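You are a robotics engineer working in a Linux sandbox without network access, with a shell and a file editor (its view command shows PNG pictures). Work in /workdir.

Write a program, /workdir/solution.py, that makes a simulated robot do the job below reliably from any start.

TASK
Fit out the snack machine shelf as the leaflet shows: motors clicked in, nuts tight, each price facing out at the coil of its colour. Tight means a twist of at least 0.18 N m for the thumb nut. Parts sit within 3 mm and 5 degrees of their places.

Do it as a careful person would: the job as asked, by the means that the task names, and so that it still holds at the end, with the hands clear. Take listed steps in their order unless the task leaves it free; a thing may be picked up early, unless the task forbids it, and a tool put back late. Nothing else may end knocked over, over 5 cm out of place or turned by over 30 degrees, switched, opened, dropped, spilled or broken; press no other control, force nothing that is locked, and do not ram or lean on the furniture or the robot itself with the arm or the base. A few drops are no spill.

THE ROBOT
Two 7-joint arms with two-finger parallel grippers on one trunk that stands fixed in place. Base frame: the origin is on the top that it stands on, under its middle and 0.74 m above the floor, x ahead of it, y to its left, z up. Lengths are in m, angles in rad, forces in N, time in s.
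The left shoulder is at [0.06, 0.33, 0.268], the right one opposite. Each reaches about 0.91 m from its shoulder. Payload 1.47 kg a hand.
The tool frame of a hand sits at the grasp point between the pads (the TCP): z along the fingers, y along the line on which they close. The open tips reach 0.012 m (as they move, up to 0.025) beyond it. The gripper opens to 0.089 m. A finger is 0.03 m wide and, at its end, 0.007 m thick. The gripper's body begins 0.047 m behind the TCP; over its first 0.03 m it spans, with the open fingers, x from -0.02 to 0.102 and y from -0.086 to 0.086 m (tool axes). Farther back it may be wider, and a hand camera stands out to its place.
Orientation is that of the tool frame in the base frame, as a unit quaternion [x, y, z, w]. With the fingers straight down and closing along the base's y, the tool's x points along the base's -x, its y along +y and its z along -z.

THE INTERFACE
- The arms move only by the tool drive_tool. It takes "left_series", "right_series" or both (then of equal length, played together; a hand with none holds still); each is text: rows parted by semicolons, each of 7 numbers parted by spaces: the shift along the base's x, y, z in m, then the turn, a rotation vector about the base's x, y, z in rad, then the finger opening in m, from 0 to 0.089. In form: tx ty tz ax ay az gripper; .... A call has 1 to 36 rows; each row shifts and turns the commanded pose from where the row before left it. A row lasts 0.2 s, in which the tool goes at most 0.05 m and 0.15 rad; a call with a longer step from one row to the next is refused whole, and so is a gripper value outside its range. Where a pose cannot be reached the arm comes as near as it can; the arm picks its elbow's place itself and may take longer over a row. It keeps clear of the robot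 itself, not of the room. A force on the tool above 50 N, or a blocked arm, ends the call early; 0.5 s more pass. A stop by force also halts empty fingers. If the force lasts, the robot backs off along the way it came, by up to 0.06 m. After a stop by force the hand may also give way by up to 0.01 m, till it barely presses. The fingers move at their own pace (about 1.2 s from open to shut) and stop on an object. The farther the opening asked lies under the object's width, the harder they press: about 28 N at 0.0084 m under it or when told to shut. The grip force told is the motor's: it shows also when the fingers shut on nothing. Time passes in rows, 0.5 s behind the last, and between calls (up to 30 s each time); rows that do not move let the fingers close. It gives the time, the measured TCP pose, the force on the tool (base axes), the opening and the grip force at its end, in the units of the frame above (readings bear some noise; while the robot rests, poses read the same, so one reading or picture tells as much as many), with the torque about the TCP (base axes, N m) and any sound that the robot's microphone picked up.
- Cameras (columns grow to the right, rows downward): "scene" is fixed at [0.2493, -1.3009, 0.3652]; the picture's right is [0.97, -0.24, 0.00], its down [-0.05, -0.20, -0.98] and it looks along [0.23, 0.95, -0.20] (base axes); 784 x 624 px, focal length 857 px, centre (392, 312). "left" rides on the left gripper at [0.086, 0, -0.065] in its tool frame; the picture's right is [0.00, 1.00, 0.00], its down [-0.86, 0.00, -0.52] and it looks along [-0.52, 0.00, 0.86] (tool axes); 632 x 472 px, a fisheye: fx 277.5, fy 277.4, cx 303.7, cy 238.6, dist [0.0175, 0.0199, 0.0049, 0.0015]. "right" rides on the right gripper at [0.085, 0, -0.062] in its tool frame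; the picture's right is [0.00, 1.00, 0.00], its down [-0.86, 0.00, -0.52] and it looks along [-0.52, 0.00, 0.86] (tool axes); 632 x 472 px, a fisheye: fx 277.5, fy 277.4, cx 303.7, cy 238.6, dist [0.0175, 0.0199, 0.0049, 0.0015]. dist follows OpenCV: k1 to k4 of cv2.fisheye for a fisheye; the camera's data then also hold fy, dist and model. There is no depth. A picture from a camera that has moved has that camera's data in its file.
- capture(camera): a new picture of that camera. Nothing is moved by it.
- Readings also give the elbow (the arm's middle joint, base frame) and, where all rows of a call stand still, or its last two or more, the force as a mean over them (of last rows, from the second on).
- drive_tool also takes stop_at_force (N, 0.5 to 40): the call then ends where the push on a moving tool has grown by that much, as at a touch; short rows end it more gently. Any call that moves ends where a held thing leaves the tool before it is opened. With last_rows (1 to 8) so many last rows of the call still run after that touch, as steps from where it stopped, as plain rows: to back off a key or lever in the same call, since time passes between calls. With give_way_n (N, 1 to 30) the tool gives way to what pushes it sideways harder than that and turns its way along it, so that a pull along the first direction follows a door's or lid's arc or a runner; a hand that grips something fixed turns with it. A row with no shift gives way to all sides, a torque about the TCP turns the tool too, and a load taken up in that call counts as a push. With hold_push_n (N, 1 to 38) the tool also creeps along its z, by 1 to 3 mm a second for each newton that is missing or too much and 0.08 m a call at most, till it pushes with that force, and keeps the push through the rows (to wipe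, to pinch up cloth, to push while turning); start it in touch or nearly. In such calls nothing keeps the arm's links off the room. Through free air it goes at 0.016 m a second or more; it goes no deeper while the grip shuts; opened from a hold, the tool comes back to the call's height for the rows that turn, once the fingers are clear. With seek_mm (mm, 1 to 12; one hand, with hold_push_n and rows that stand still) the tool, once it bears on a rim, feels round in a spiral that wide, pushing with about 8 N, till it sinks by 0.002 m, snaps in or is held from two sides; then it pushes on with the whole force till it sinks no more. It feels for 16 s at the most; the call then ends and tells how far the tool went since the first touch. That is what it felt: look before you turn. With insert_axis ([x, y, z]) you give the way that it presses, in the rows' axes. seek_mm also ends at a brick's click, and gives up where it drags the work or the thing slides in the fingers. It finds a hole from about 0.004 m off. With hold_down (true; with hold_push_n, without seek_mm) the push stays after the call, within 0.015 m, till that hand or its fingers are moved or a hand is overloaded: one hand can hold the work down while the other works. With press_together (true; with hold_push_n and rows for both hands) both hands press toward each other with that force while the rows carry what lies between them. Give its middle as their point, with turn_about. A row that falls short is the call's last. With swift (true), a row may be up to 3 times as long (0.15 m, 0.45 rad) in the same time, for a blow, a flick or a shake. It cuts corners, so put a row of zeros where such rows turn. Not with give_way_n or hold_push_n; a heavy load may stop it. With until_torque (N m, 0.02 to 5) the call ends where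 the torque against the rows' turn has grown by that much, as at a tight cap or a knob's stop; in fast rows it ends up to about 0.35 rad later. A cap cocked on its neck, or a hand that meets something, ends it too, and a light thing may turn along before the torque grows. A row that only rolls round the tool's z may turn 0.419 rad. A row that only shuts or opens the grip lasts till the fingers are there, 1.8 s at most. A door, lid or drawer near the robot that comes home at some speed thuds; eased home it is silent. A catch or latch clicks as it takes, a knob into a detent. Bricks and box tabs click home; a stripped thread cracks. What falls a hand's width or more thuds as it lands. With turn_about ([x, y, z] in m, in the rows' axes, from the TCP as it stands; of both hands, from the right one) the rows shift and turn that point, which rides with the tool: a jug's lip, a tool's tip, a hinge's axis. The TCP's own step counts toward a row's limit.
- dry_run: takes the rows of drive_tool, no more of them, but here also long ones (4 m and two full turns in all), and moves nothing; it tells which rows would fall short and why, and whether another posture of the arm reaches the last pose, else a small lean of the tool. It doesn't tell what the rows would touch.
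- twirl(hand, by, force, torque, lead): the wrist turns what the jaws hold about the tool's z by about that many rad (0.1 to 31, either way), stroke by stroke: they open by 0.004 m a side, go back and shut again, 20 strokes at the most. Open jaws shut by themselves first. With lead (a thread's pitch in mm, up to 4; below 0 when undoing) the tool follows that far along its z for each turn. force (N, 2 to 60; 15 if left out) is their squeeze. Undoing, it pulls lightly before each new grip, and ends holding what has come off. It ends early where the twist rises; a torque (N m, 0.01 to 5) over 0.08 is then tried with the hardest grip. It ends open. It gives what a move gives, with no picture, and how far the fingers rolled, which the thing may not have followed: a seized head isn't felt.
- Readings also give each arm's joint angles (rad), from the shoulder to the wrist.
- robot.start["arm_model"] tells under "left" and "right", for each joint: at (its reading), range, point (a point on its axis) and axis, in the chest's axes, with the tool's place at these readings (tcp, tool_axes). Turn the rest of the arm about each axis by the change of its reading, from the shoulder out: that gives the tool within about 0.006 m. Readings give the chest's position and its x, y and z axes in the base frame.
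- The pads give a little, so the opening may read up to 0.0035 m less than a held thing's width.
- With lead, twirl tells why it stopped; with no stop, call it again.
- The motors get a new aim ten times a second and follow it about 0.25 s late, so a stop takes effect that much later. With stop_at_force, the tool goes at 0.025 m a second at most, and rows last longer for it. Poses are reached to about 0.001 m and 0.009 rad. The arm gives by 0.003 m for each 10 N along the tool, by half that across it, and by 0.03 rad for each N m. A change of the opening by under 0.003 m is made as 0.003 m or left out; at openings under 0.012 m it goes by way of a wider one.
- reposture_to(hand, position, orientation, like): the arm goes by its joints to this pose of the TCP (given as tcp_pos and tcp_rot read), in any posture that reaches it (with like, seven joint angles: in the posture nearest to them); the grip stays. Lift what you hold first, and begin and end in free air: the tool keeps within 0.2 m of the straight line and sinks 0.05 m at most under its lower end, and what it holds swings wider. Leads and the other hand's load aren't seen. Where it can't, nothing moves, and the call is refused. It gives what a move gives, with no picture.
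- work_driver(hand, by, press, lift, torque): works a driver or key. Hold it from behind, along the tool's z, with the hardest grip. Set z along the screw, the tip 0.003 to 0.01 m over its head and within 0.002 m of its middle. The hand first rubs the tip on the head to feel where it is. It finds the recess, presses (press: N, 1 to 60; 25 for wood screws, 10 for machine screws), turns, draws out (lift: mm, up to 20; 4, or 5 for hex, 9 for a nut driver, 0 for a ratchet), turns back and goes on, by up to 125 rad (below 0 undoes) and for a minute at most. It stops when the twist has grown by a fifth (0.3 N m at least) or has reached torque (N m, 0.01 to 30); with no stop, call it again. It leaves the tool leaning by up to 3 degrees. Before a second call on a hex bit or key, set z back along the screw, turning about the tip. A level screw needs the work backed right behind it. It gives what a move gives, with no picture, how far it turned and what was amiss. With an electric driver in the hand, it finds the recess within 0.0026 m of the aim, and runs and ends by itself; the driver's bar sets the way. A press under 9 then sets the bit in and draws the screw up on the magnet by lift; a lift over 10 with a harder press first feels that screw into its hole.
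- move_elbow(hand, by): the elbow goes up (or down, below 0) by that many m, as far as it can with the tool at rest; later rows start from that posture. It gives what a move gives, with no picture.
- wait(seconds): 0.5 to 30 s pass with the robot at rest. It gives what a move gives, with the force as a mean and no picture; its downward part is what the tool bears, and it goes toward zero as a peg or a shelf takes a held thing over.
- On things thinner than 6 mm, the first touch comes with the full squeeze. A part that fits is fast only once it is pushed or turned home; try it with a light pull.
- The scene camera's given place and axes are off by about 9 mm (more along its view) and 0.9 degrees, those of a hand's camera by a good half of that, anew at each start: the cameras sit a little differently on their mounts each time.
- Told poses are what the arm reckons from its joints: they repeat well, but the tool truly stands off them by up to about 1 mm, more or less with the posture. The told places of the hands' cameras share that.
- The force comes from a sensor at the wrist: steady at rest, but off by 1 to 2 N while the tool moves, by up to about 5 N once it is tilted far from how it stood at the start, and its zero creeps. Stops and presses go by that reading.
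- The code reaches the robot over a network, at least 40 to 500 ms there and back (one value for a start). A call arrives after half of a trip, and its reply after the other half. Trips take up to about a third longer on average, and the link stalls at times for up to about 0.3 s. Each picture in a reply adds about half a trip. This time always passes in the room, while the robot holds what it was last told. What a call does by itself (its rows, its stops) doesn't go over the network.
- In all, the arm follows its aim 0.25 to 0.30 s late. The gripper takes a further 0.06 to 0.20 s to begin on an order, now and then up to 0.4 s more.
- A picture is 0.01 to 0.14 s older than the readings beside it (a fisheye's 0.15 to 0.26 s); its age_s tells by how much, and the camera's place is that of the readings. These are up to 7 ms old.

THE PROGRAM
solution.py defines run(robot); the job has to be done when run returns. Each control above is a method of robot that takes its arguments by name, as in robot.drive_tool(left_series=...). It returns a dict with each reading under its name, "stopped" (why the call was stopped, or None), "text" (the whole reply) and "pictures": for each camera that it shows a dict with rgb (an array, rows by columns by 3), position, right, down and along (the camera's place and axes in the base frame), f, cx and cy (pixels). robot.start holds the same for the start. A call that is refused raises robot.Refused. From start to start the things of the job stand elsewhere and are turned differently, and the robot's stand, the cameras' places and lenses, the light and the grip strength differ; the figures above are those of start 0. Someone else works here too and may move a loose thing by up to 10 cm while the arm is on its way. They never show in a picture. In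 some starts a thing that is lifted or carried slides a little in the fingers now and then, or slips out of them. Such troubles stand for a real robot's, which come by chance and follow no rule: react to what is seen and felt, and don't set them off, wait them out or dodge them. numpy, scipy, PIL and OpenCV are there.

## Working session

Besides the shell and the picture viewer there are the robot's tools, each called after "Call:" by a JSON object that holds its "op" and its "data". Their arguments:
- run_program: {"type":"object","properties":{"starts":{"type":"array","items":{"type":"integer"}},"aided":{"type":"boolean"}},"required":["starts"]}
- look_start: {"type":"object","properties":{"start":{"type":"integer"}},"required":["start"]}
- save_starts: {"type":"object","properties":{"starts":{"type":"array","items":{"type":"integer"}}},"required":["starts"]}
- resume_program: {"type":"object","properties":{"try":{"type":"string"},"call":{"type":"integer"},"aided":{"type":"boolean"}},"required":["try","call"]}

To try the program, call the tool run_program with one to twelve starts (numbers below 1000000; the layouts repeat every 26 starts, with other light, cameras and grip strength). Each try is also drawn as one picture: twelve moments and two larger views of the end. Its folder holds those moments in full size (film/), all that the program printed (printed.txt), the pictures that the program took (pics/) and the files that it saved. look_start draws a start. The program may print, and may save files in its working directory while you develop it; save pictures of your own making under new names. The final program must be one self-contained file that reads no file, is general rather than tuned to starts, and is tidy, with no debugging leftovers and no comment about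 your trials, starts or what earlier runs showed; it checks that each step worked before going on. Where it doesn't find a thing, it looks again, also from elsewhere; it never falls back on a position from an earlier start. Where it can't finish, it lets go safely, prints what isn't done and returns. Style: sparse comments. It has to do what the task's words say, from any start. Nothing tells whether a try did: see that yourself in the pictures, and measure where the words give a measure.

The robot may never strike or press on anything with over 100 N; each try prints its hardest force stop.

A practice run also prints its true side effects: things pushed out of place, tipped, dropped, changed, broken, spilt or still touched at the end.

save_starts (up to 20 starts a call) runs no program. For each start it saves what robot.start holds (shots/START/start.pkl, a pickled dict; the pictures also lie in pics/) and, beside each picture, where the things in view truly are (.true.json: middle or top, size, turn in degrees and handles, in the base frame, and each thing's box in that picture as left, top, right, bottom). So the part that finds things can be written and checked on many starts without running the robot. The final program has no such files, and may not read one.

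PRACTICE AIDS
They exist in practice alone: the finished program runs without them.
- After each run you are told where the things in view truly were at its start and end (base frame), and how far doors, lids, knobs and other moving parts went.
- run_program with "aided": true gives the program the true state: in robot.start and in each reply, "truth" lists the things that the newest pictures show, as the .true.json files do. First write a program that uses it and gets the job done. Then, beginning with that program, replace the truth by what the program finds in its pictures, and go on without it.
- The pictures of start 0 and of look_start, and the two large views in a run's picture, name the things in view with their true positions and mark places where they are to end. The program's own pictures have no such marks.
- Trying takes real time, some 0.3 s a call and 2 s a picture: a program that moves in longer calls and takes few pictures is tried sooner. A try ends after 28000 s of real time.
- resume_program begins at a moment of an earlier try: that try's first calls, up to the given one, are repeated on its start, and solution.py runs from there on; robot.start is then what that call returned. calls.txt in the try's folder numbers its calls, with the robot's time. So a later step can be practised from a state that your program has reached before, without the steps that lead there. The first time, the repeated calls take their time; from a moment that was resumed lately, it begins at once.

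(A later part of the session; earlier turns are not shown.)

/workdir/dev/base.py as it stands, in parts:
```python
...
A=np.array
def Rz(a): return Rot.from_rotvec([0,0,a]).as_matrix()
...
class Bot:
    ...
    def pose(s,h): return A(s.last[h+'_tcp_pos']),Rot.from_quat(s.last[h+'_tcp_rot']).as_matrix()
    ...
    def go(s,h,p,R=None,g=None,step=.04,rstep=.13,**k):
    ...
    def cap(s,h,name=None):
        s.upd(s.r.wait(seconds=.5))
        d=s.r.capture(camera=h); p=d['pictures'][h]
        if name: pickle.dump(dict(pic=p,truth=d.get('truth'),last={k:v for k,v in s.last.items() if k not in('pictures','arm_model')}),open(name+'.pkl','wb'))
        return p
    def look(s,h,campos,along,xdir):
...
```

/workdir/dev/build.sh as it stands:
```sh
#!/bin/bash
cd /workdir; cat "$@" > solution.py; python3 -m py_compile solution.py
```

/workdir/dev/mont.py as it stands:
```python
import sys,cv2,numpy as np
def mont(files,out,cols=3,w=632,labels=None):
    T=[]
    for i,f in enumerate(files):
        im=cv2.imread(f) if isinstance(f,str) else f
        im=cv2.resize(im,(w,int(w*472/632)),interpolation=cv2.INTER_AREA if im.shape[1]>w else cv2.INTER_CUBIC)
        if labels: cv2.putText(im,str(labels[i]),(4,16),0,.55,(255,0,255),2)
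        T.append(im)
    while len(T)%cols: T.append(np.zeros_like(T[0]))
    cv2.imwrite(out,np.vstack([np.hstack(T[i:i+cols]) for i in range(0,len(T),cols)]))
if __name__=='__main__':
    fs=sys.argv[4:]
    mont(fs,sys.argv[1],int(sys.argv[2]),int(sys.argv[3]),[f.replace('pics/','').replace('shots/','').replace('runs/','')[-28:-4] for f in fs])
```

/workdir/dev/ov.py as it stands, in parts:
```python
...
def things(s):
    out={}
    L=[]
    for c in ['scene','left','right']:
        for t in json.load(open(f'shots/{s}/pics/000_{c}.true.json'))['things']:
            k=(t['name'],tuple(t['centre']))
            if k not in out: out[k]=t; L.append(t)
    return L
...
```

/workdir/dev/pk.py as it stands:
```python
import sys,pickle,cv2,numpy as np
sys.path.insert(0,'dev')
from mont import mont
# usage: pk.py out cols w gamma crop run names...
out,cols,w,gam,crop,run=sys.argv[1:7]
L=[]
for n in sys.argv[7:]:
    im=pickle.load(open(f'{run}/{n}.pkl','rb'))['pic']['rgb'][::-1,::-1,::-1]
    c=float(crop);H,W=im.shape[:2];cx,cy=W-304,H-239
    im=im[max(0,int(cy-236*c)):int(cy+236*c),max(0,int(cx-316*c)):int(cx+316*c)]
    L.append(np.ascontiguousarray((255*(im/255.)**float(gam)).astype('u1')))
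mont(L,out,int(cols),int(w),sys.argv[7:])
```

View /workdir/v/a.png

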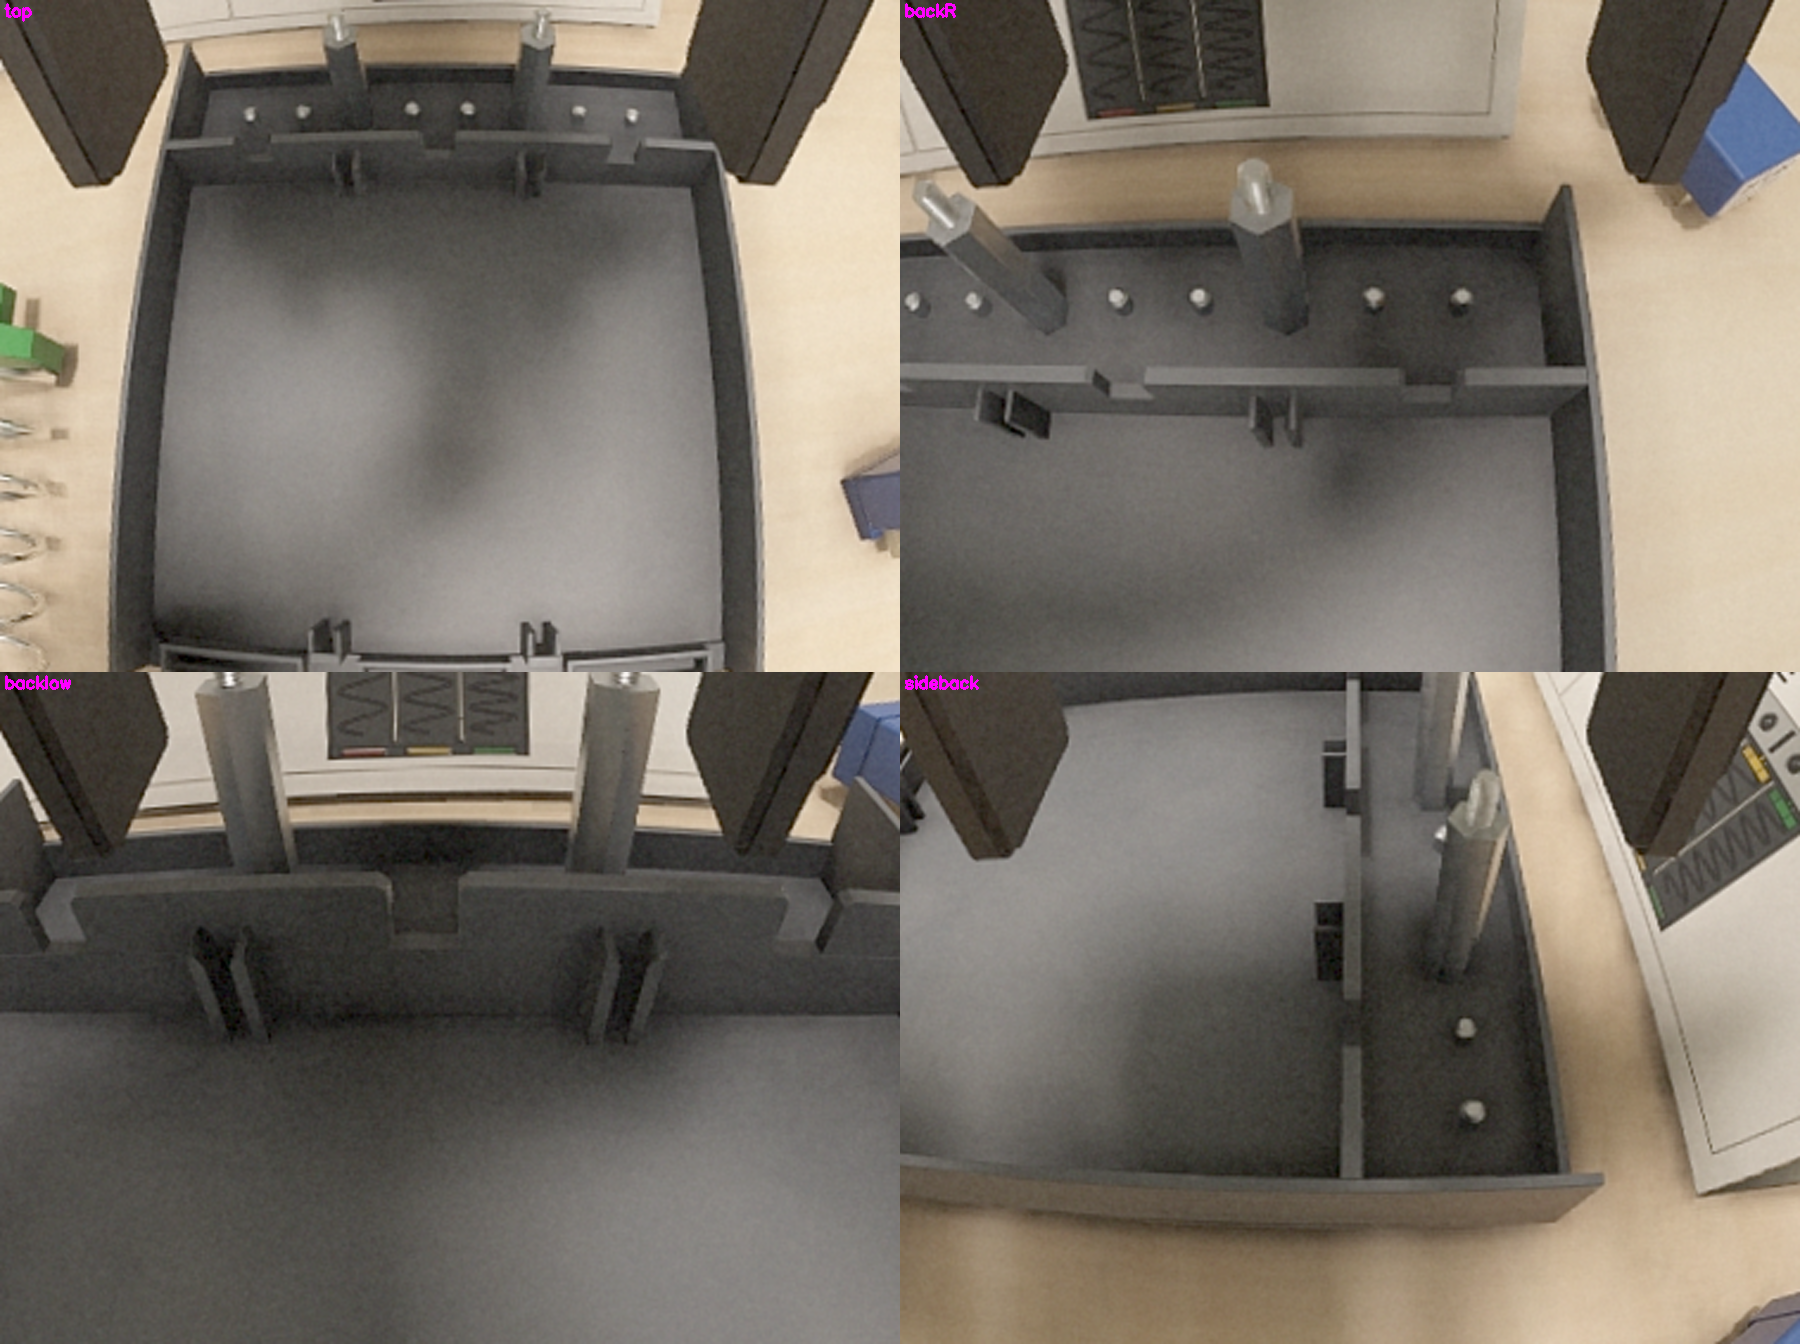

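View /workdir/v/b.png

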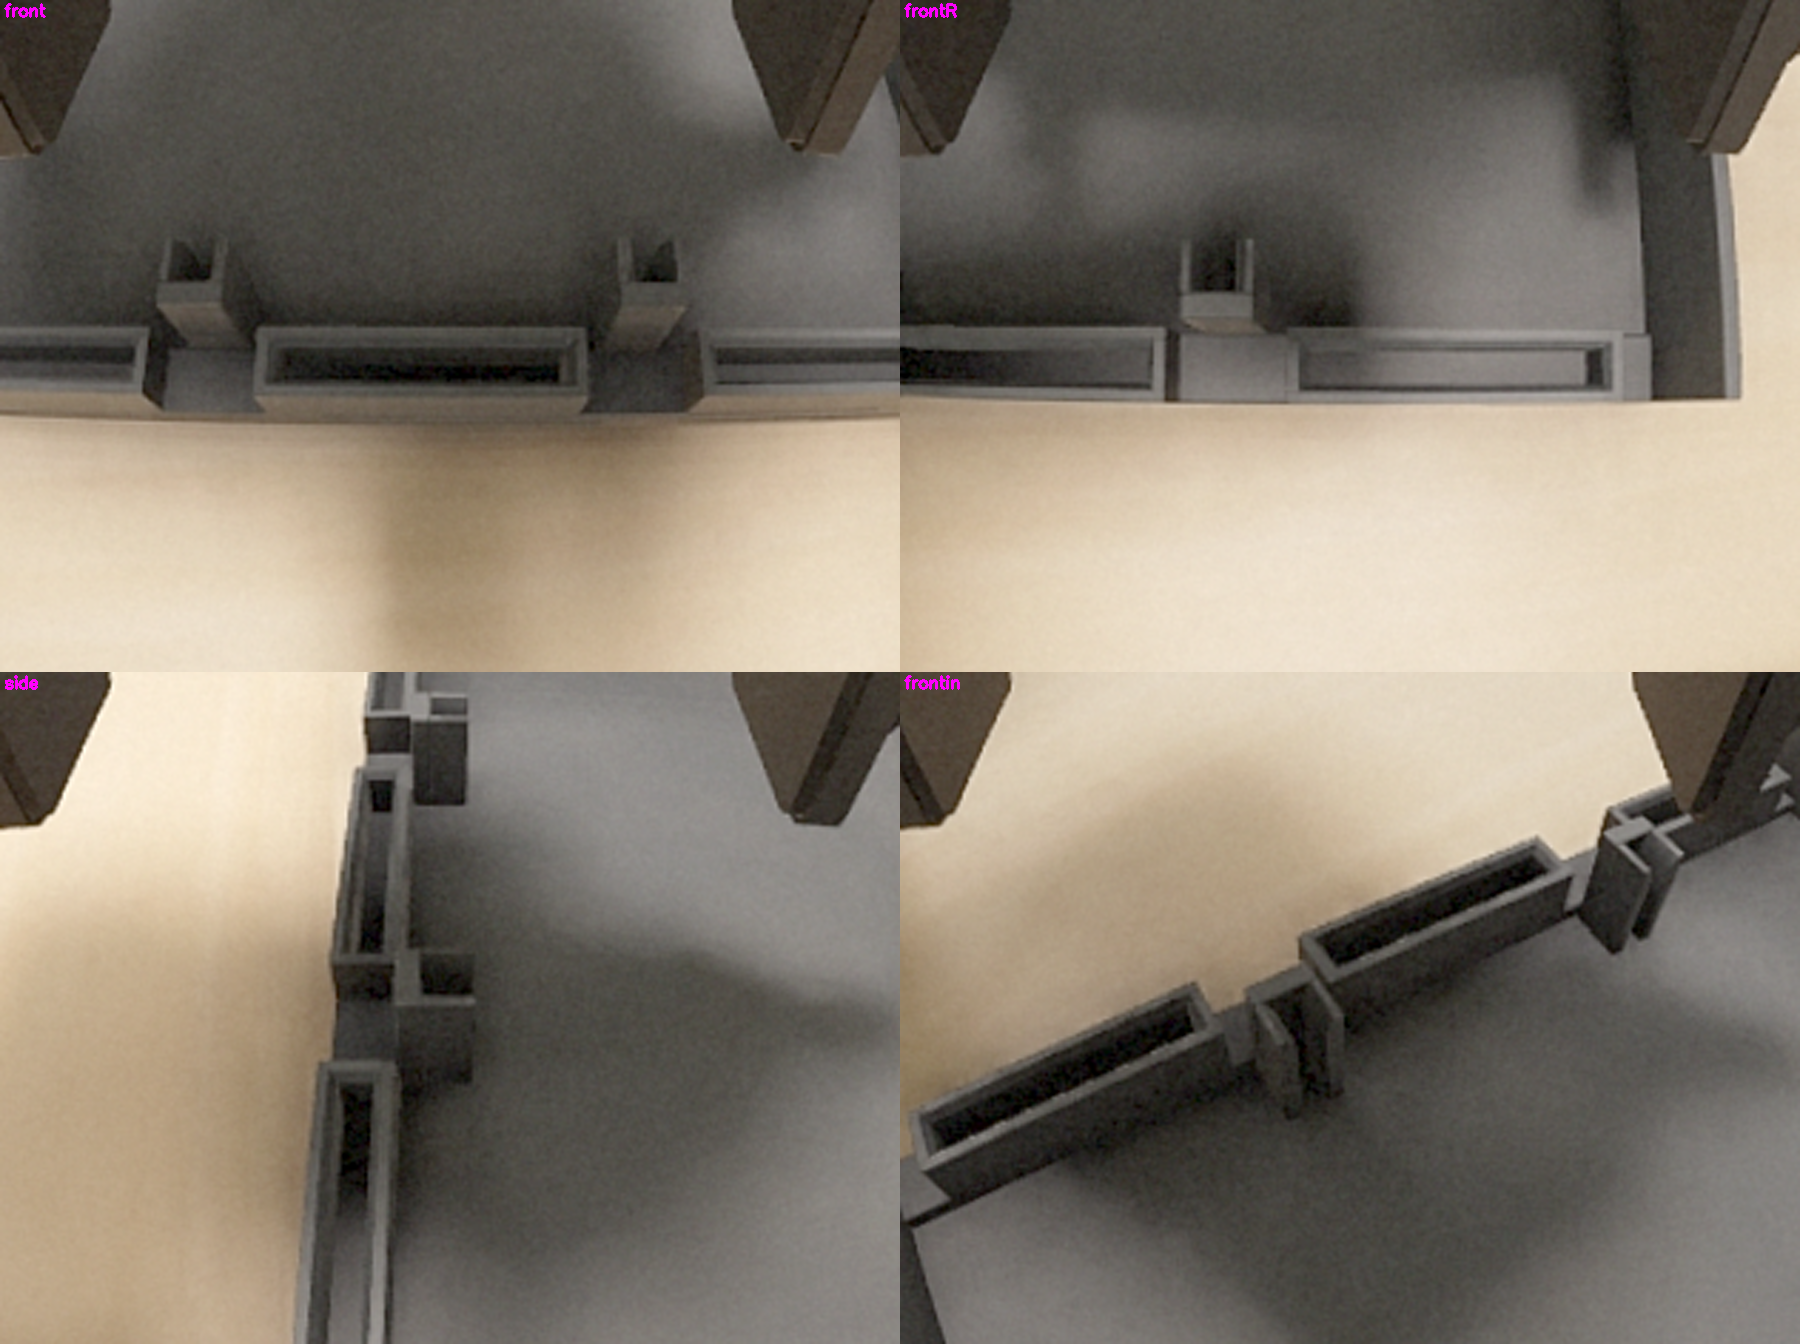

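```bash
cd /workdir; python3 dev/pk.py v/a.png 3 600 .7 .55 runs/005_start2 o8 o9 o10 o12 o13 o14
cat > dev/e3.py <<'E'
def run(robot):
    b=Bot(robot); T=robot.start['truth']
    def view(h,name,tgt,dist,el,az,t):
        Q=Rz(np.radians(t['yaw'])); c=A(t['centre'])*[1,1,0]
        e=np.radians(el);a=np.radians(az)
        hd=Q@A([np.sin(a),np.cos(a),0]); al=hd*np.cos(e)-A([0,0,np.sin(e)]); up=-(hd*np.sin(e)+A([0,0,np.cos(e)]))
        p,R=b.look(h,c+Q@A(tgt)-al*dist,al,up)
        p0,R0=b.pose(h)
        zz=max(p0[2],p[2],.16)
        b.go(h,[p0[0],p0[1],zz]); b.go(h,[p[0],p[1],zz],R)
        d=b.go(h,p,R); print(name,p.round(3),d['stopped'],(b.pose(h)[0]-p).round(4),d[h+'_joint angles'])
        b.cap(h,name)
    N=lambda n:[t for t in T if n in t['name']]
    h='left'
    t=N('red snack')[0]
    view(h,'r1',[0,0,.03],.22,80,0,t)
    view(h,'r2',[0,-.08,.03],.14,50,0,t)
    view(h,'r3',[0,-.08,.03],.15,60,80,t)
    view(h,'r4',[0,-.08,.03],.15,88,0,t)
    t=N('green snack')[0]
    view(h,'g1',[0,.08,.03],.15,88,0,t)
    view(h,'g2',[0,.08,.03],.15,50,60,t)
    view(h,'g3',[0,0,.03],.19,60,85,t)
    t=N('divider rack')[0]
    view(h,'d1',[0,0,.03],.2,80,0,t)
    view(h,'d2',[0,0,.03],.19,50,-80,t)
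    view(h,'d3',[0,-.06,.03],.16,50,0,t)
    view(h,'d4',[0,0,.03],.19,50,60,t)
    b.go(h,b.pose(h)[0]+[0,0,.2])
    h='right'
    t=[t for t in N('coil motor') if t['tilt']==0][0]
    b.go(h,[.3,-.65,.3])
    view(h,'m1',[0,0,.03],.145,50,0,t)
    view(h,'m2',[0,0,.03],.15,88,0,t)
    view(h,'m3',[0,0,.03],.145,50,-80,t)
    view(h,'m4',[0,0,.03],.145,45,-40,t)
    t=N('coil motor')
    for i,t in enumerate(t):
        print(t)
    t=N('cover')[0]
    view(h,'c1',[0,0,.0],.15,88,90 if abs(t['yaw']-0)<90 else -90,t)
E
dev/build.sh dev/base.py dev/e3.py
```

```text
(no output)
```

Call:
{"op": "run_program", "data": {"starts": [8], "aided": true}}

```text
start 8: the program ran to its end; ended at 110 s after 82 calls; force stops 0; side effects: none; picture: runs/006_start8/film.png
truly, at the start (base frame, m): snack machine shelf middle [0.392, -0.304, 0.039], turned -94.0 degrees; lane divider middle [0.497, 0.173, 0.036], turned -116.0 degrees; lane divider middle [0.477, 0.134, 0.036], turned -116.0 degrees; red snack coil middle [0.428, -0.033, 0.028], turned 92.0 degrees; red price tag middle [0.386, -0.587, 0.021], turned -90.0 degrees; yellow snack coil middle [0.398, 0.045, 0.028], turned -90.0 degrees; yellow price tag middle [0.276, -0.586, 0.021], turned -90.0 degrees; green snack coil middle [0.397, -0.111, 0.028], turned -89.0 degrees; green price tag middle [0.331, -0.587, 0.021], turned -90.0 degrees; motor cover middle [0.483, -0.549, 0.011], turned 90.0 degrees; coil motor middle [0.136, -0.459, 0.02], turned 20.0 degrees; coil motor middle [0.342, -0.445, 0.02], turned 12.0 degrees; coil motor middle [0.421, -0.513, 0.029], turned -90.0 degrees; thumb nut middle [0.201, -0.518, 0.008], turned -25.0 degrees; thumb nut middle [0.244, -0.468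, 0.008], turned -155.0 degrees; divider rack middle [0.487, 0.153, 0.011], turned -116.0 degrees
truly, at the end (base frame, m): snack machine shelf middle [0.392, -0.304, 0.039], turned -94.0 degrees; lane divider middle [0.497, 0.173, 0.036], turned -116.0 degrees; lane divider middle [0.477, 0.134, 0.036], turned -116.0 degrees; red snack coil middle [0.428, -0.033, 0.028], turned 92.0 degrees; red price tag middle [0.386, -0.587, 0.021], turned -90.0 degrees; yellow snack coil middle [0.398, 0.045, 0.028], turned -90.0 degrees; yellow price tag middle [0.276, -0.586, 0.021], turned -90.0 degrees; green snack coil middle [0.397, -0.111, 0.028], turned -89.0 degrees; green price tag middle [0.331, -0.587, 0.021], turned -90.0 degrees; motor cover middle [0.483, -0.549, 0.011], turned 90.0 degrees; coil motor middle [0.136, -0.459, 0.02], turned 20.0 degrees; coil motor middle [0.342, -0.445, 0.02], turned 12.0 degrees; coil motor middle [0.421, -0.513, 0.029], turned -90.0 degrees; thumb nut middle [0.201, -0.518, 0.008], turned -25.0 degrees; thumb nut middle [0.244, -0.468, 0.008], turned -155.0 degrees; price tag holder middle [0.331, -0.587, 0.008], turned -90.0 degrees
.862, 1.703, -1.77, 1.742, -2.681]
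g3 [ 0.396 -0.101  0.129] None [ 0.0001 -0.0005  0.001 ] [-0.061, 1.641, 1.906, 1.738, -1.583, 1.932, -2.943]
d1 [0.507 0.143 0.136] None [0.0003 0.     0.0003] [-0.476, 1.618, 1.923, 1.576, -1.358, 2.213, -2.389]
stopped stopped in row 1 (left hand): the arm was blocked; the commanded pose is now the measured one
d2 [0.471 0.131 0.126] stopped in row 1 (left hand): the arm was blocked; the commanded pose is now the measured one [-0.0014 -0.0023  0.0083] [-0.705, 1.604, 1.899, 2.126, -1.536, 1.981, -0.81]
stopped stopped in row 3 (left hand): the arm was blocked (upper arm on something outside); the commanded pose is now the measured one
stopped stopped in row 2 (left hand): the arm was blocked (upper arm on something outside); the commanded pose is now the measured one
d3 [0.426 0.183 0.103] stopped in row 2 (left hand): the arm was blocked (upper arm on something outside); the commanded pose is now the measured one [ 0.0336 -0.0573  0.0551] [-0.702, 1.571, 1.95, 2.152, -1.503, 1.998, -0.979]
stopped stopped in row 3 (left hand): the arm was blocked (upper arm on something outside); the commanded pose is now the measured one
stopped stopped in row 3 (left hand): the arm was blocked (upper arm on something outside); the commanded pose is now the measured one
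d4 [0.485 0.18  0.126] stopped in row 3 (left hand): the arm was blocked (upper arm on something outside); the commanded pose is now the measured one [-0.0299 -0.0621  0.0323] [-0.703, 1.562, 1.944, 2.178, -1.51, 1.97, -1.157]
m1 [ 0.423 -0.513  0.091] None [-0.0006  0.0003 -0.0005] [-1.129, -0.056, 0.651, 2.583, 0.232, 0.476, 2.466]
m2 [ 0.46  -0.513  0.082] None [-0.0002  0.0005  0.0003] [-0.815, 0.531, 0.545, 1.831, -0.403, 1.382, 3.058]
m3 [ 0.421 -0.511  0.091] None [-0.0006  0.001  -0.0003] [-1.011, 0.052, 0.489, 2.417, 0.178, 0.742, 1.093]
m4 [ 0.418 -0.515  0.091] None [-0.0003  0.0007 -0.0003] [-1.119, -0.023, 0.567, 2.532, 0.443, 0.593, 1.527]
{'name': 'coil motor', 'centre': [0.136, -0.459, 0.02], 'size': [0.04, 0.039, 0.057], 'yaw': 20.0, 'tilt': 90, 'foot_top_z': [0.0, 0.039]}
{'name': 'coil motor', 'centre': [0.342, -0.445, 0.02], 'size': [0.04, 0.039, 0.057], 'yaw': 12.0, 'tilt': 90, 'foot_top_z': [0.0, 0.039]}
{'name': 'coil motor', 'centre': [0.421, -0.513, 0.029], 'size': [0.04, 0.039, 0.057], 'yaw': -90.0, 'tilt': 0, 'foot_top_z': [0.0, 0.057]}
c1 [ 0.483 -0.588  0.052] None [-0.0058  0.0085  0.102 ] [0.204, 1.59, -1.946, 1.655, 1.602, 2.417, 3.06]
```

View /workdir/v/a.png

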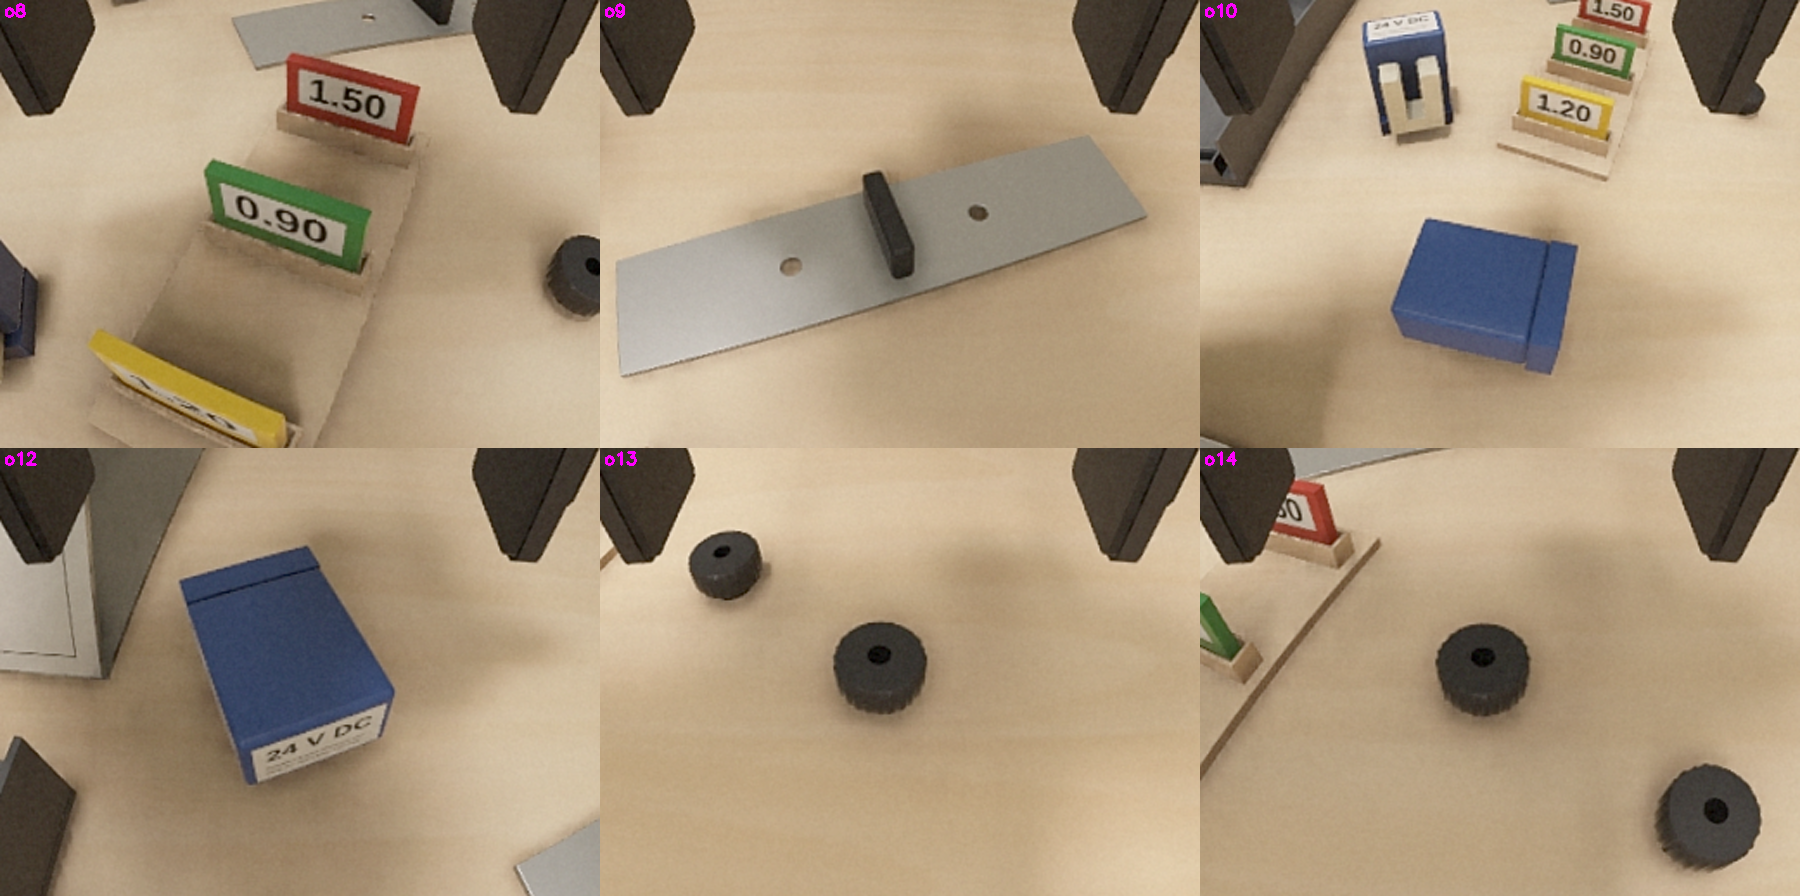

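```bash
cd /workdir; python3 dev/pk.py v/a.png 3 600 .7 .55 runs/006_start8 r1 r2 r3 r4 g1 g2 g3 d1 d2;python3 dev/pk.py v/b.png 4 450 .7 .35 runs/006_start8 m1 m2 m3 m4; head -8 runs/006_start8/printed.txt
```

```text
r1 [ 0.409 -0.034  0.156] None [0.0276 0.0049 0.0982] [-0.047, 1.454, 2.098, 1.646, -1.583, 2.279, -3.063]
r2 [ 0.503 -0.03   0.087] None [-0.0679  0.0017  0.1658] [-0.049, 1.456, 2.096, 1.653, -1.581, 2.278, -3.06]
r3 [ 0.506 -0.021  0.094] None [-0.0707 -0.008   0.159 ] [-0.049, 1.456, 2.096, 1.651, -1.581, 2.278, -3.06]
r4 [ 0.469 -0.032  0.082] None [-0.0346  0.0036  0.1702] [-0.03, 1.497, 2.131, 1.66, -1.621, 2.318, -3.058]
g1 [ 0.516 -0.109  0.082] None [-0.0117  0.0118  0.0559] [0.489, 1.491, 2.154, 0.4, -1.745, 2.19, -2.337]
g2 [ 0.476 -0.108  0.095] None [ 0.0003 -0.      0.0006] [-0.148, 1.735, 1.862, 1.703, -1.77, 1.742, -2.681]
g3 [ 0.396 -0.101  0.129] None [ 0.0001 -0.0005  0.001 ] [-0.061, 1.641, 1.906, 1.738, -1.583, 1.932, -2.943]
d1 [0.507 0.143 0.136] None [0.0003 0.     0.0003] [-0.476, 1.618, 1.923, 1.576, -1.358, 2.213, -2.389]
```

View /workdir/v/a.png

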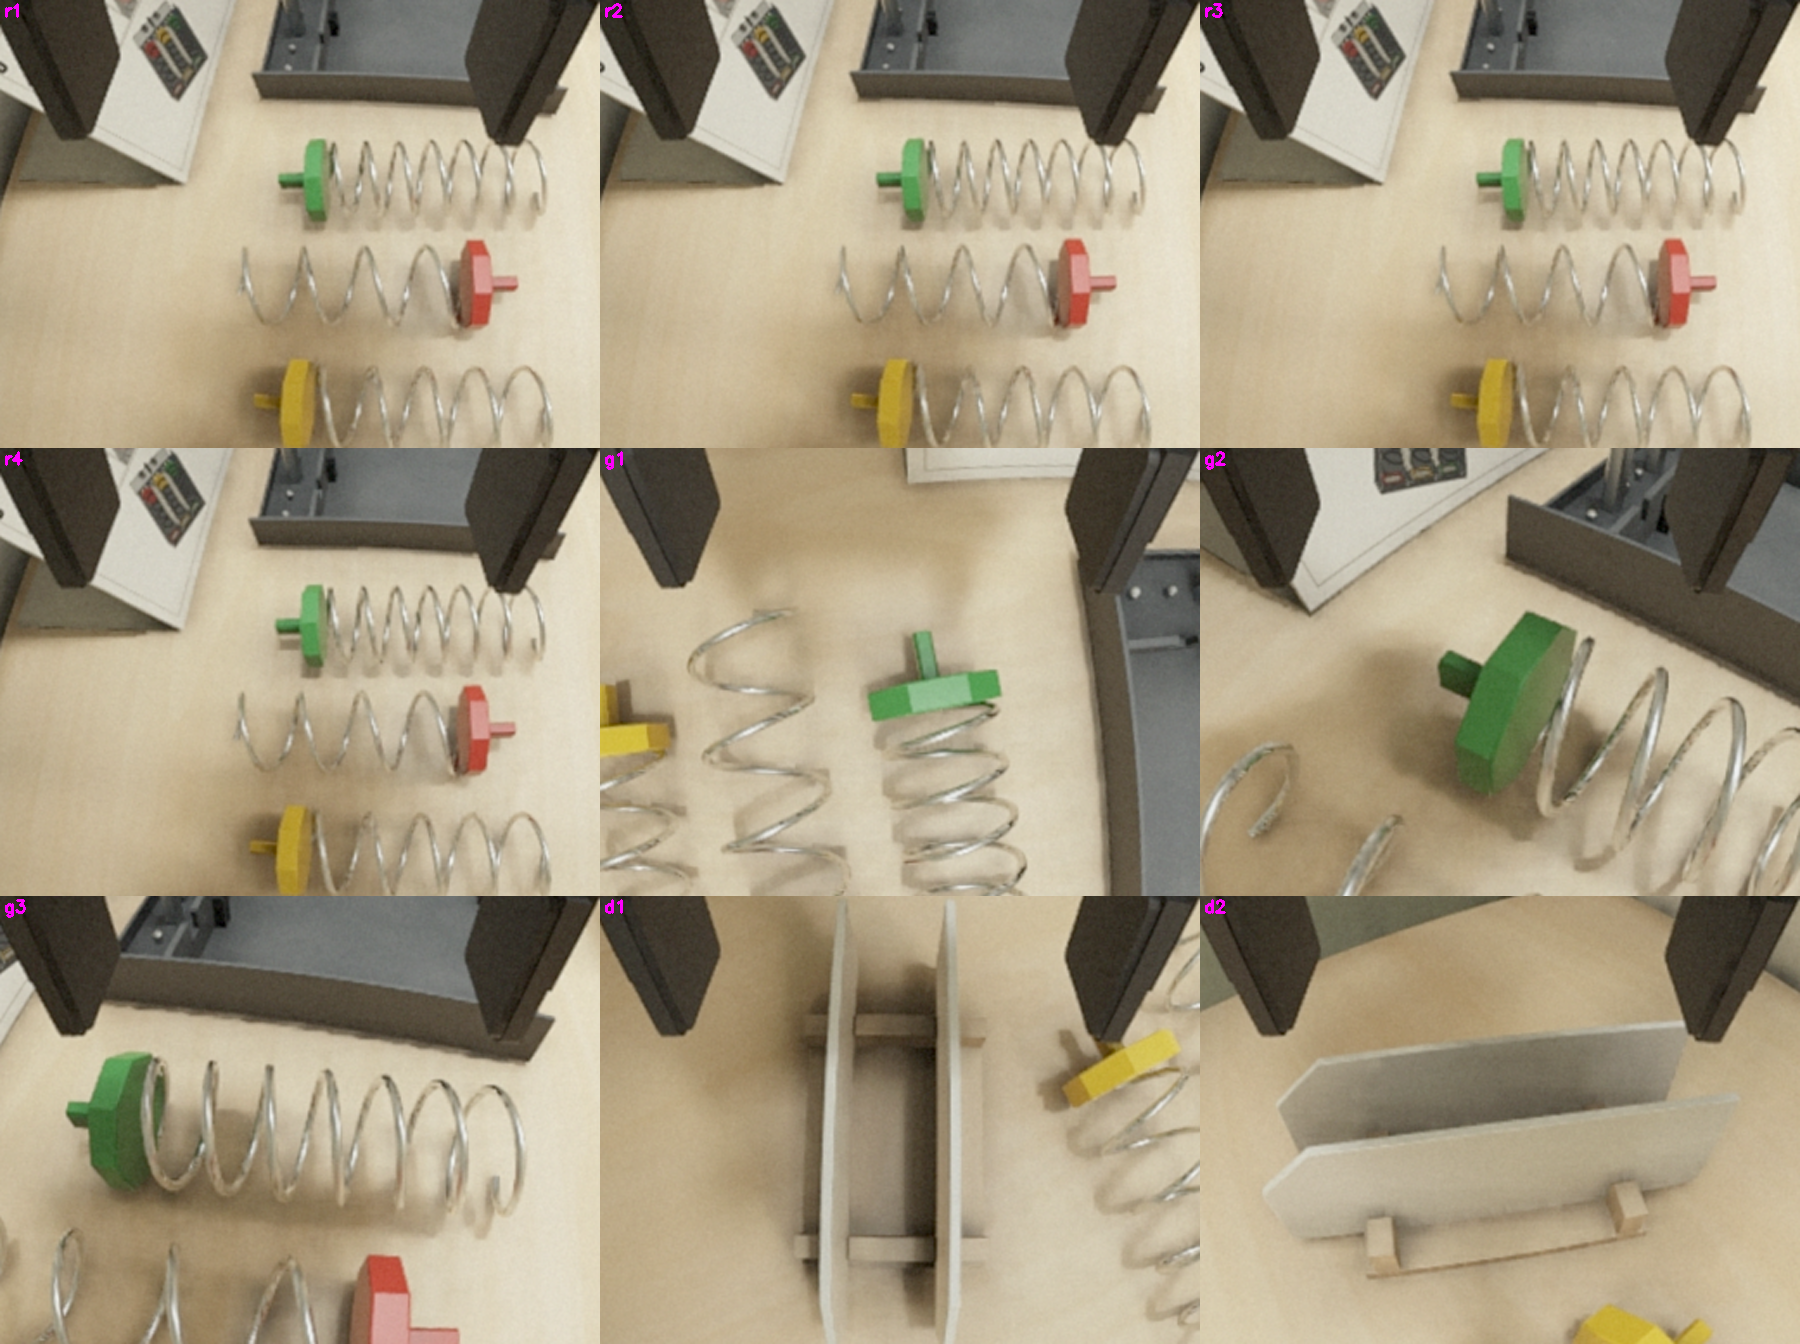

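View /workdir/v/b.png

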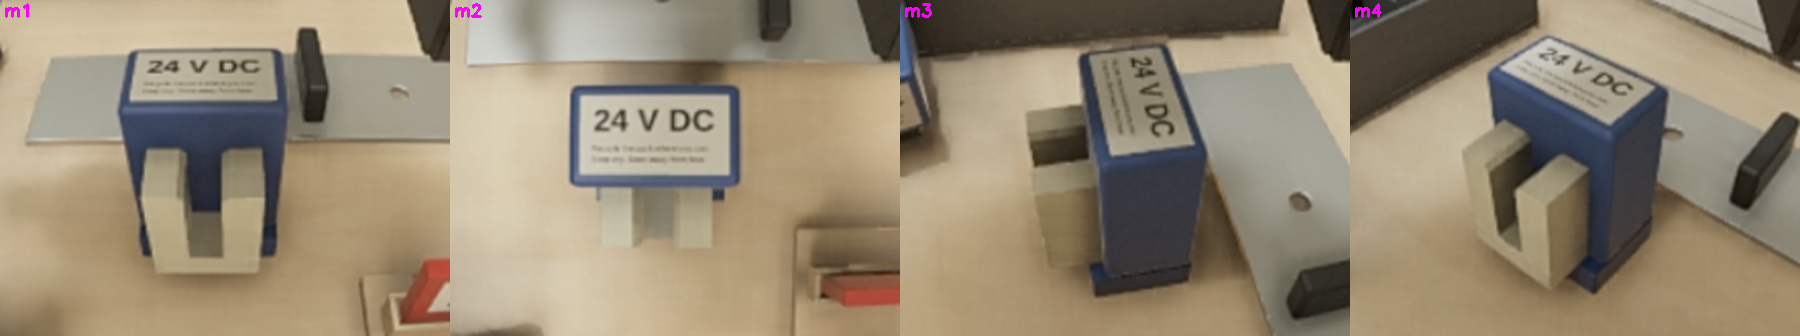

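View /workdir/runs/006_start8/film.png

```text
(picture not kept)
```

```bash
cd /workdir; python3 - <<'E'
import sys,numpy as np; sys.path.insert(0,'dev')
from ov import things
from base import *
for s in range(26):
    T=things(s); N=lambda n:[t for t in T if n in t['name']]
    sh=N('shelf')[0]; Q=Rz(np.radians(sh['yaw'])); c=A(sh['centre'])
    lf=N('leaflet'); 
    if lf:
        l=lf[0];Ql=Rz(np.radians(l['yaw']));o=A(l['centre'])+Ql@A([0,-.0965,0])
        g=min(-((c+Q@A([i*.111,j*.126,0])-o)@Ql[:,1]) for i in(-1,1) for j in(-1,1))
        ls='gap %.3f yaw %d dx %.3f'%(g,l['yaw'],(A(l['centre'])-c)@Ql[:,0])
    else: ls='-'
    dR=lambda t:np.hypot(t['centre'][0]-.06,t['centre'][1]+.33); dL=lambda t:np.hypot(t['centre'][0]-.06,t['centre'][1]-.33)
    print(s,int(sh['yaw']),'div',[(int(t['yaw']),round(float(dL(t)),2)) for t in N('lane')],'coil',[(int(t['yaw']),round(float(dL(t)),2)) for t in N('snack coil')],'tag',[int(t['yaw']) for t in N('price tag') if 'holder' not in t['name']],'mot',[round(float(dR(t)),2) for t in N('coil motor')],'cov %.2f'%dR(N('cover')[0]),'nut',[round(float(dR(t)),2) for t in N('nut')],ls)
print({(t['name'],tuple(t['size']),t['tilt'],tuple(t['foot_top_z'])) for s in range(26) for t in things(s)})
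E
```

```text
0 -46 div [(-58, 0.12), (-58, 0.16)] coil [(-45, 0.35), (-42, 0.28), (-46, 0.43)] tag [-47, -47, -47] mot [0.29, 0.44, 0.54] cov 0.76 nut [0.55, 0.56] gap 0.029 yaw -48 dx -0.108
1 -92 div [(-112, 0.34), (-112, 0.32)] coil [(-92, 0.28), (-89, 0.36), (-91, 0.36)] tag [-93, -93, -93] mot [0.19, 0.23, 0.41] cov 0.49 nut [0.25, 0.22] gap 0.055 yaw -89 dx -0.071
2 -96 div [(-104, 0.43), (-104, 0.43)] coil [(-88, 0.44), (-81, 0.43), (-94, 0.45)] tag [-113, -113, -113] mot [0.16, 0.25, 0.48] cov 0.50 nut [0.39, 0.37] gap 0.034 yaw -94 dx -0.096
3 -42 div [(-64, 0.15), (-64, 0.19)] coil [(-45, 0.36), (-44, 0.28), (-45, 0.43)] tag [-60, -60, -60] mot [0.23, 0.22, 0.54] cov 0.77 nut [0.37, 0.55] gap 0.017 yaw -45 dx -0.007
4 -45 div [(-68, 0.16), (-68, 0.19)] coil [(-44, 0.33), (-50, 0.23), (-43, 0.37)] tag [-67, -67, -67] mot [0.23, 0.36, 0.55] cov 0.69 nut [0.31, 0.48] gap 0.074 yaw -46 dx -0.018
5 -41 div [(-45, 0.14), (-45, 0.19)] coil [(-45, 0.35), (-44, 0.27), (-39, 0.42)] tag [-52, -52, -52] mot [0.3, 0.44, 0.54] cov 0.66 nut [0.5, 0.71] gap 0.030 yaw -49 dx 0.010
6 139 div [(-49, 0.13), (-49, 0.17)] coil [(-45, 0.35), (-49, 0.27), (-51, 0.43)] tag [-60, -60, -60] mot [0.29, 0.42, 0.55] cov 0.65 nut [0.41, 0.72] gap 0.040 yaw -45 dx -0.006
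7 -45 div [(-46, 0.21), (-46, 0.22)] coil [(-38, 0.26), (-48, 0.18), (-46, 0.34)] tag [-54, -54, -54] mot [0.17, 0.33, 0.43] cov 0.62 nut [0.45, 0.48] gap 0.077 yaw -45 dx -0.003
8 -94 div [(-116, 0.46), (-116, 0.46)] coil [(92, 0.52), (-90, 0.44), (-89, 0.56)] tag [-90, -90, -90] mot [0.15, 0.3, 0.4] cov 0.48 nut [0.24, 0.23] -
9 -90 div [(-74, 0.41), (-74, 0.44)] coil [(-90, 0.53), (-91, 0.42), (91, 0.58)] tag [-85, -85, -85] mot [0.21, 0.31, 0.46] cov 0.56 nut [0.53, 0.42] -
10 87 div [(-117, 0.41), (-117, 0.41)] coil [(-88, 0.49), (-84, 0.41), (-90, 0.55)] tag [-83, -83, -83] mot [0.12, 0.22, 0.38] cov 0.47 nut [0.22, 0.47] gap 0.065 yaw -88 dx 0.038
11 -46 div [(-40, 0.15), (-40, 0.19)] coil [(-47, 0.34), (-51, 0.27), (-38, 0.47)] tag [-38, -38, -38] mot [0.32, 0.4, 0.51] cov 0.69 nut [0.45, 0.61] gap 0.015 yaw -45 dx 0.011
12 -46 div [(-40, 0.19), (-40, 0.2)] coil [(-45, 0.26), (-45, 0.18), (-40, 0.35)] tag [-32, -32, -32] mot [0.2, 0.42, 0.51] cov 0.64 nut [0.46, 0.52] -
13 -44 div [] coil [(-45, 0.26), (-51, 0.17), (-47, 0.35)] tag [-62, -62, -62] mot [0.26, 0.31, 0.48] cov 0.64 nut [0.3, 0.55] gap 0.055 yaw -50 dx -0.040
14 -45 div [(-70, 0.15), (-70, 0.19)] coil [(-45, 0.35), (-38, 0.26), (-42, 0.43)] tag [-36, -36, -36] mot [0.22, 0.4, 0.54] cov 0.69 nut [0.58, 0.53] gap 0.048 yaw -39 dx 0.025
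15 -89 div [(-119, 0.42), (-119, 0.42)] coil [(-92, 0.49), (-98, 0.45), (-91, 0.56)] tag [-92, -92, -92] mot [0.25, 0.21, 0.35] cov 0.54 nut [0.42, 0.35] -
16 -43 div [(-44, 0.12), (-44, 0.16)] coil [(138, 0.33), (-38, 0.24), (-49, 0.46)] tag [-52, -52, -52] mot [0.24, 0.39, 0.52] cov 0.70 nut [0.53, 0.71] -
17 141 div [(-65, 0.13), (-65, 0.18)] coil [(142, 0.31), (-44, 0.39), (-44, 0.43)] tag [-42, -42, -42] mot [0.4, 0.42, 0.47] cov 0.71 nut [0.57, 0.75] gap 0.041 yaw -53 dx -0.023
18 -45 div [(-23, 0.25), (-23, 0.23)] coil [(-46, 0.26), (-51, 0.17), (-43, 0.32)] tag [-33, -33, -33] mot [0.24, 0.36, 0.5] cov 0.64 nut [0.42, 0.46] gap 0.082 yaw -45 dx 0.000
19 -45 div [(-42, 0.16), (-42, 0.19)] coil [(-46, 0.36), (-38, 0.25), (-44, 0.43)] tag [-47, -47, -47] mot [0.31, 0.36, 0.47] cov 0.69 nut [0.48, 0.59] gap 0.056 yaw -46 dx -0.045
20 -90 div [(-96, 0.32), (-96, 0.31)] coil [(175, 0.48), (-86, 0.26), (-96, 0.36)] tag [-89, -89, -89] mot [0.21, 0.2, 0.46] cov 0.43 nut [0.34, 0.36] gap 0.081 yaw -90 dx 0.000
21 -42 div [(-47, 0.18), (-47, 0.22)] coil [(-55, 0.33), (142, 0.3), (-45, 0.43)] tag [-62, -62, -62] mot [0.28, 0.39, 0.51] cov 0.71 nut [0.53, 0.54] -
22 -48 div [(-42, 0.13), (-42, 0.17)] coil [(-44, 0.36), (-52, 0.25), (-49, 0.44)] tag [-53, -53, -53] mot [0.34, 0.41, 0.53] cov 0.73 nut [0.7, 0.56] gap 0.019 yaw -45 dx -0.042
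23 -42 div [(-28, 0.18), (-28, 0.18)] coil [(-47, 0.3), (-49, 0.2), (-43, 0.37)] tag [-43, -43, -43] mot [0.35, 0.4, 0.55] cov 0.60 nut [0.48, 0.57] gap 0.031 yaw -43 dx 0.020
24 -88 div [(-70, 0.4), (-70, 0.42)] coil [(-90, 0.49), (-98, 0.44), (-92, 0.54)] tag [-102, -102, -102] mot [0.23, 0.33, 0.44] cov 0.58 nut [0.14, 0.48] -
25 -46 div [(-42, 0.14), (-42, 0.18)] coil [(-48, 0.35), (-45, 0.28), (-47, 0.43)] tag [-43, -43, -43] mot [0.4, 0.42, 0.51] cov 0.71 nut [0.64, 0.65] gap 0.033 yaw -40 dx -0.048
{('divider rack', (0.084, 0.12, 0.022), 0, (0.0, 0.022)), ('coil motor', (0.04, 0.039, 0.057), 90, (0.0, 0.039)), ('red price tag', (0.046, 0.005, 0.032), 0, (0.005, 0.037)), ('lane divider', (0.004, 0.181, 0.056), 0, (0.008, 0.064)), ('yellow snack coil', (0.057, 0.195, 0.057), 0, (-0.001, 0.056)), ('red snack coil', (0.057, 0.195, 0.057), 0, (-0.001, 0.056)), ('green price tag', (0.046, 0.005, 0.032), 0, (0.005, 0.037)), ('snack machine shelf', (0.222, 0.252, 0.077), 0, (0.0, 0.077)), ('motor cover', (0.208, 0.048, 0.021), 0, (0.0, 0.021)), ('leaflet', (0.42, 0.193, 0.265), 0, (0.0, 0.265)), ('price tag holder', (0.06, 0.144, 0.015), 0, (0.0, 0.015)), ('green snack coil', (0.057, 0.195, 0.057), 0, (-0.001, 0.056)), ('coil motor', (0.04, 0.039, 0.057), 0, (0.0, 0.057)), ('thumb nut', (0.026, 0.026, 0.016), 0, (0.0, 0.016)), ('yellow price tag', (0.046, 0.005, 0.032), 0, (0.005, 0.037))}
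```

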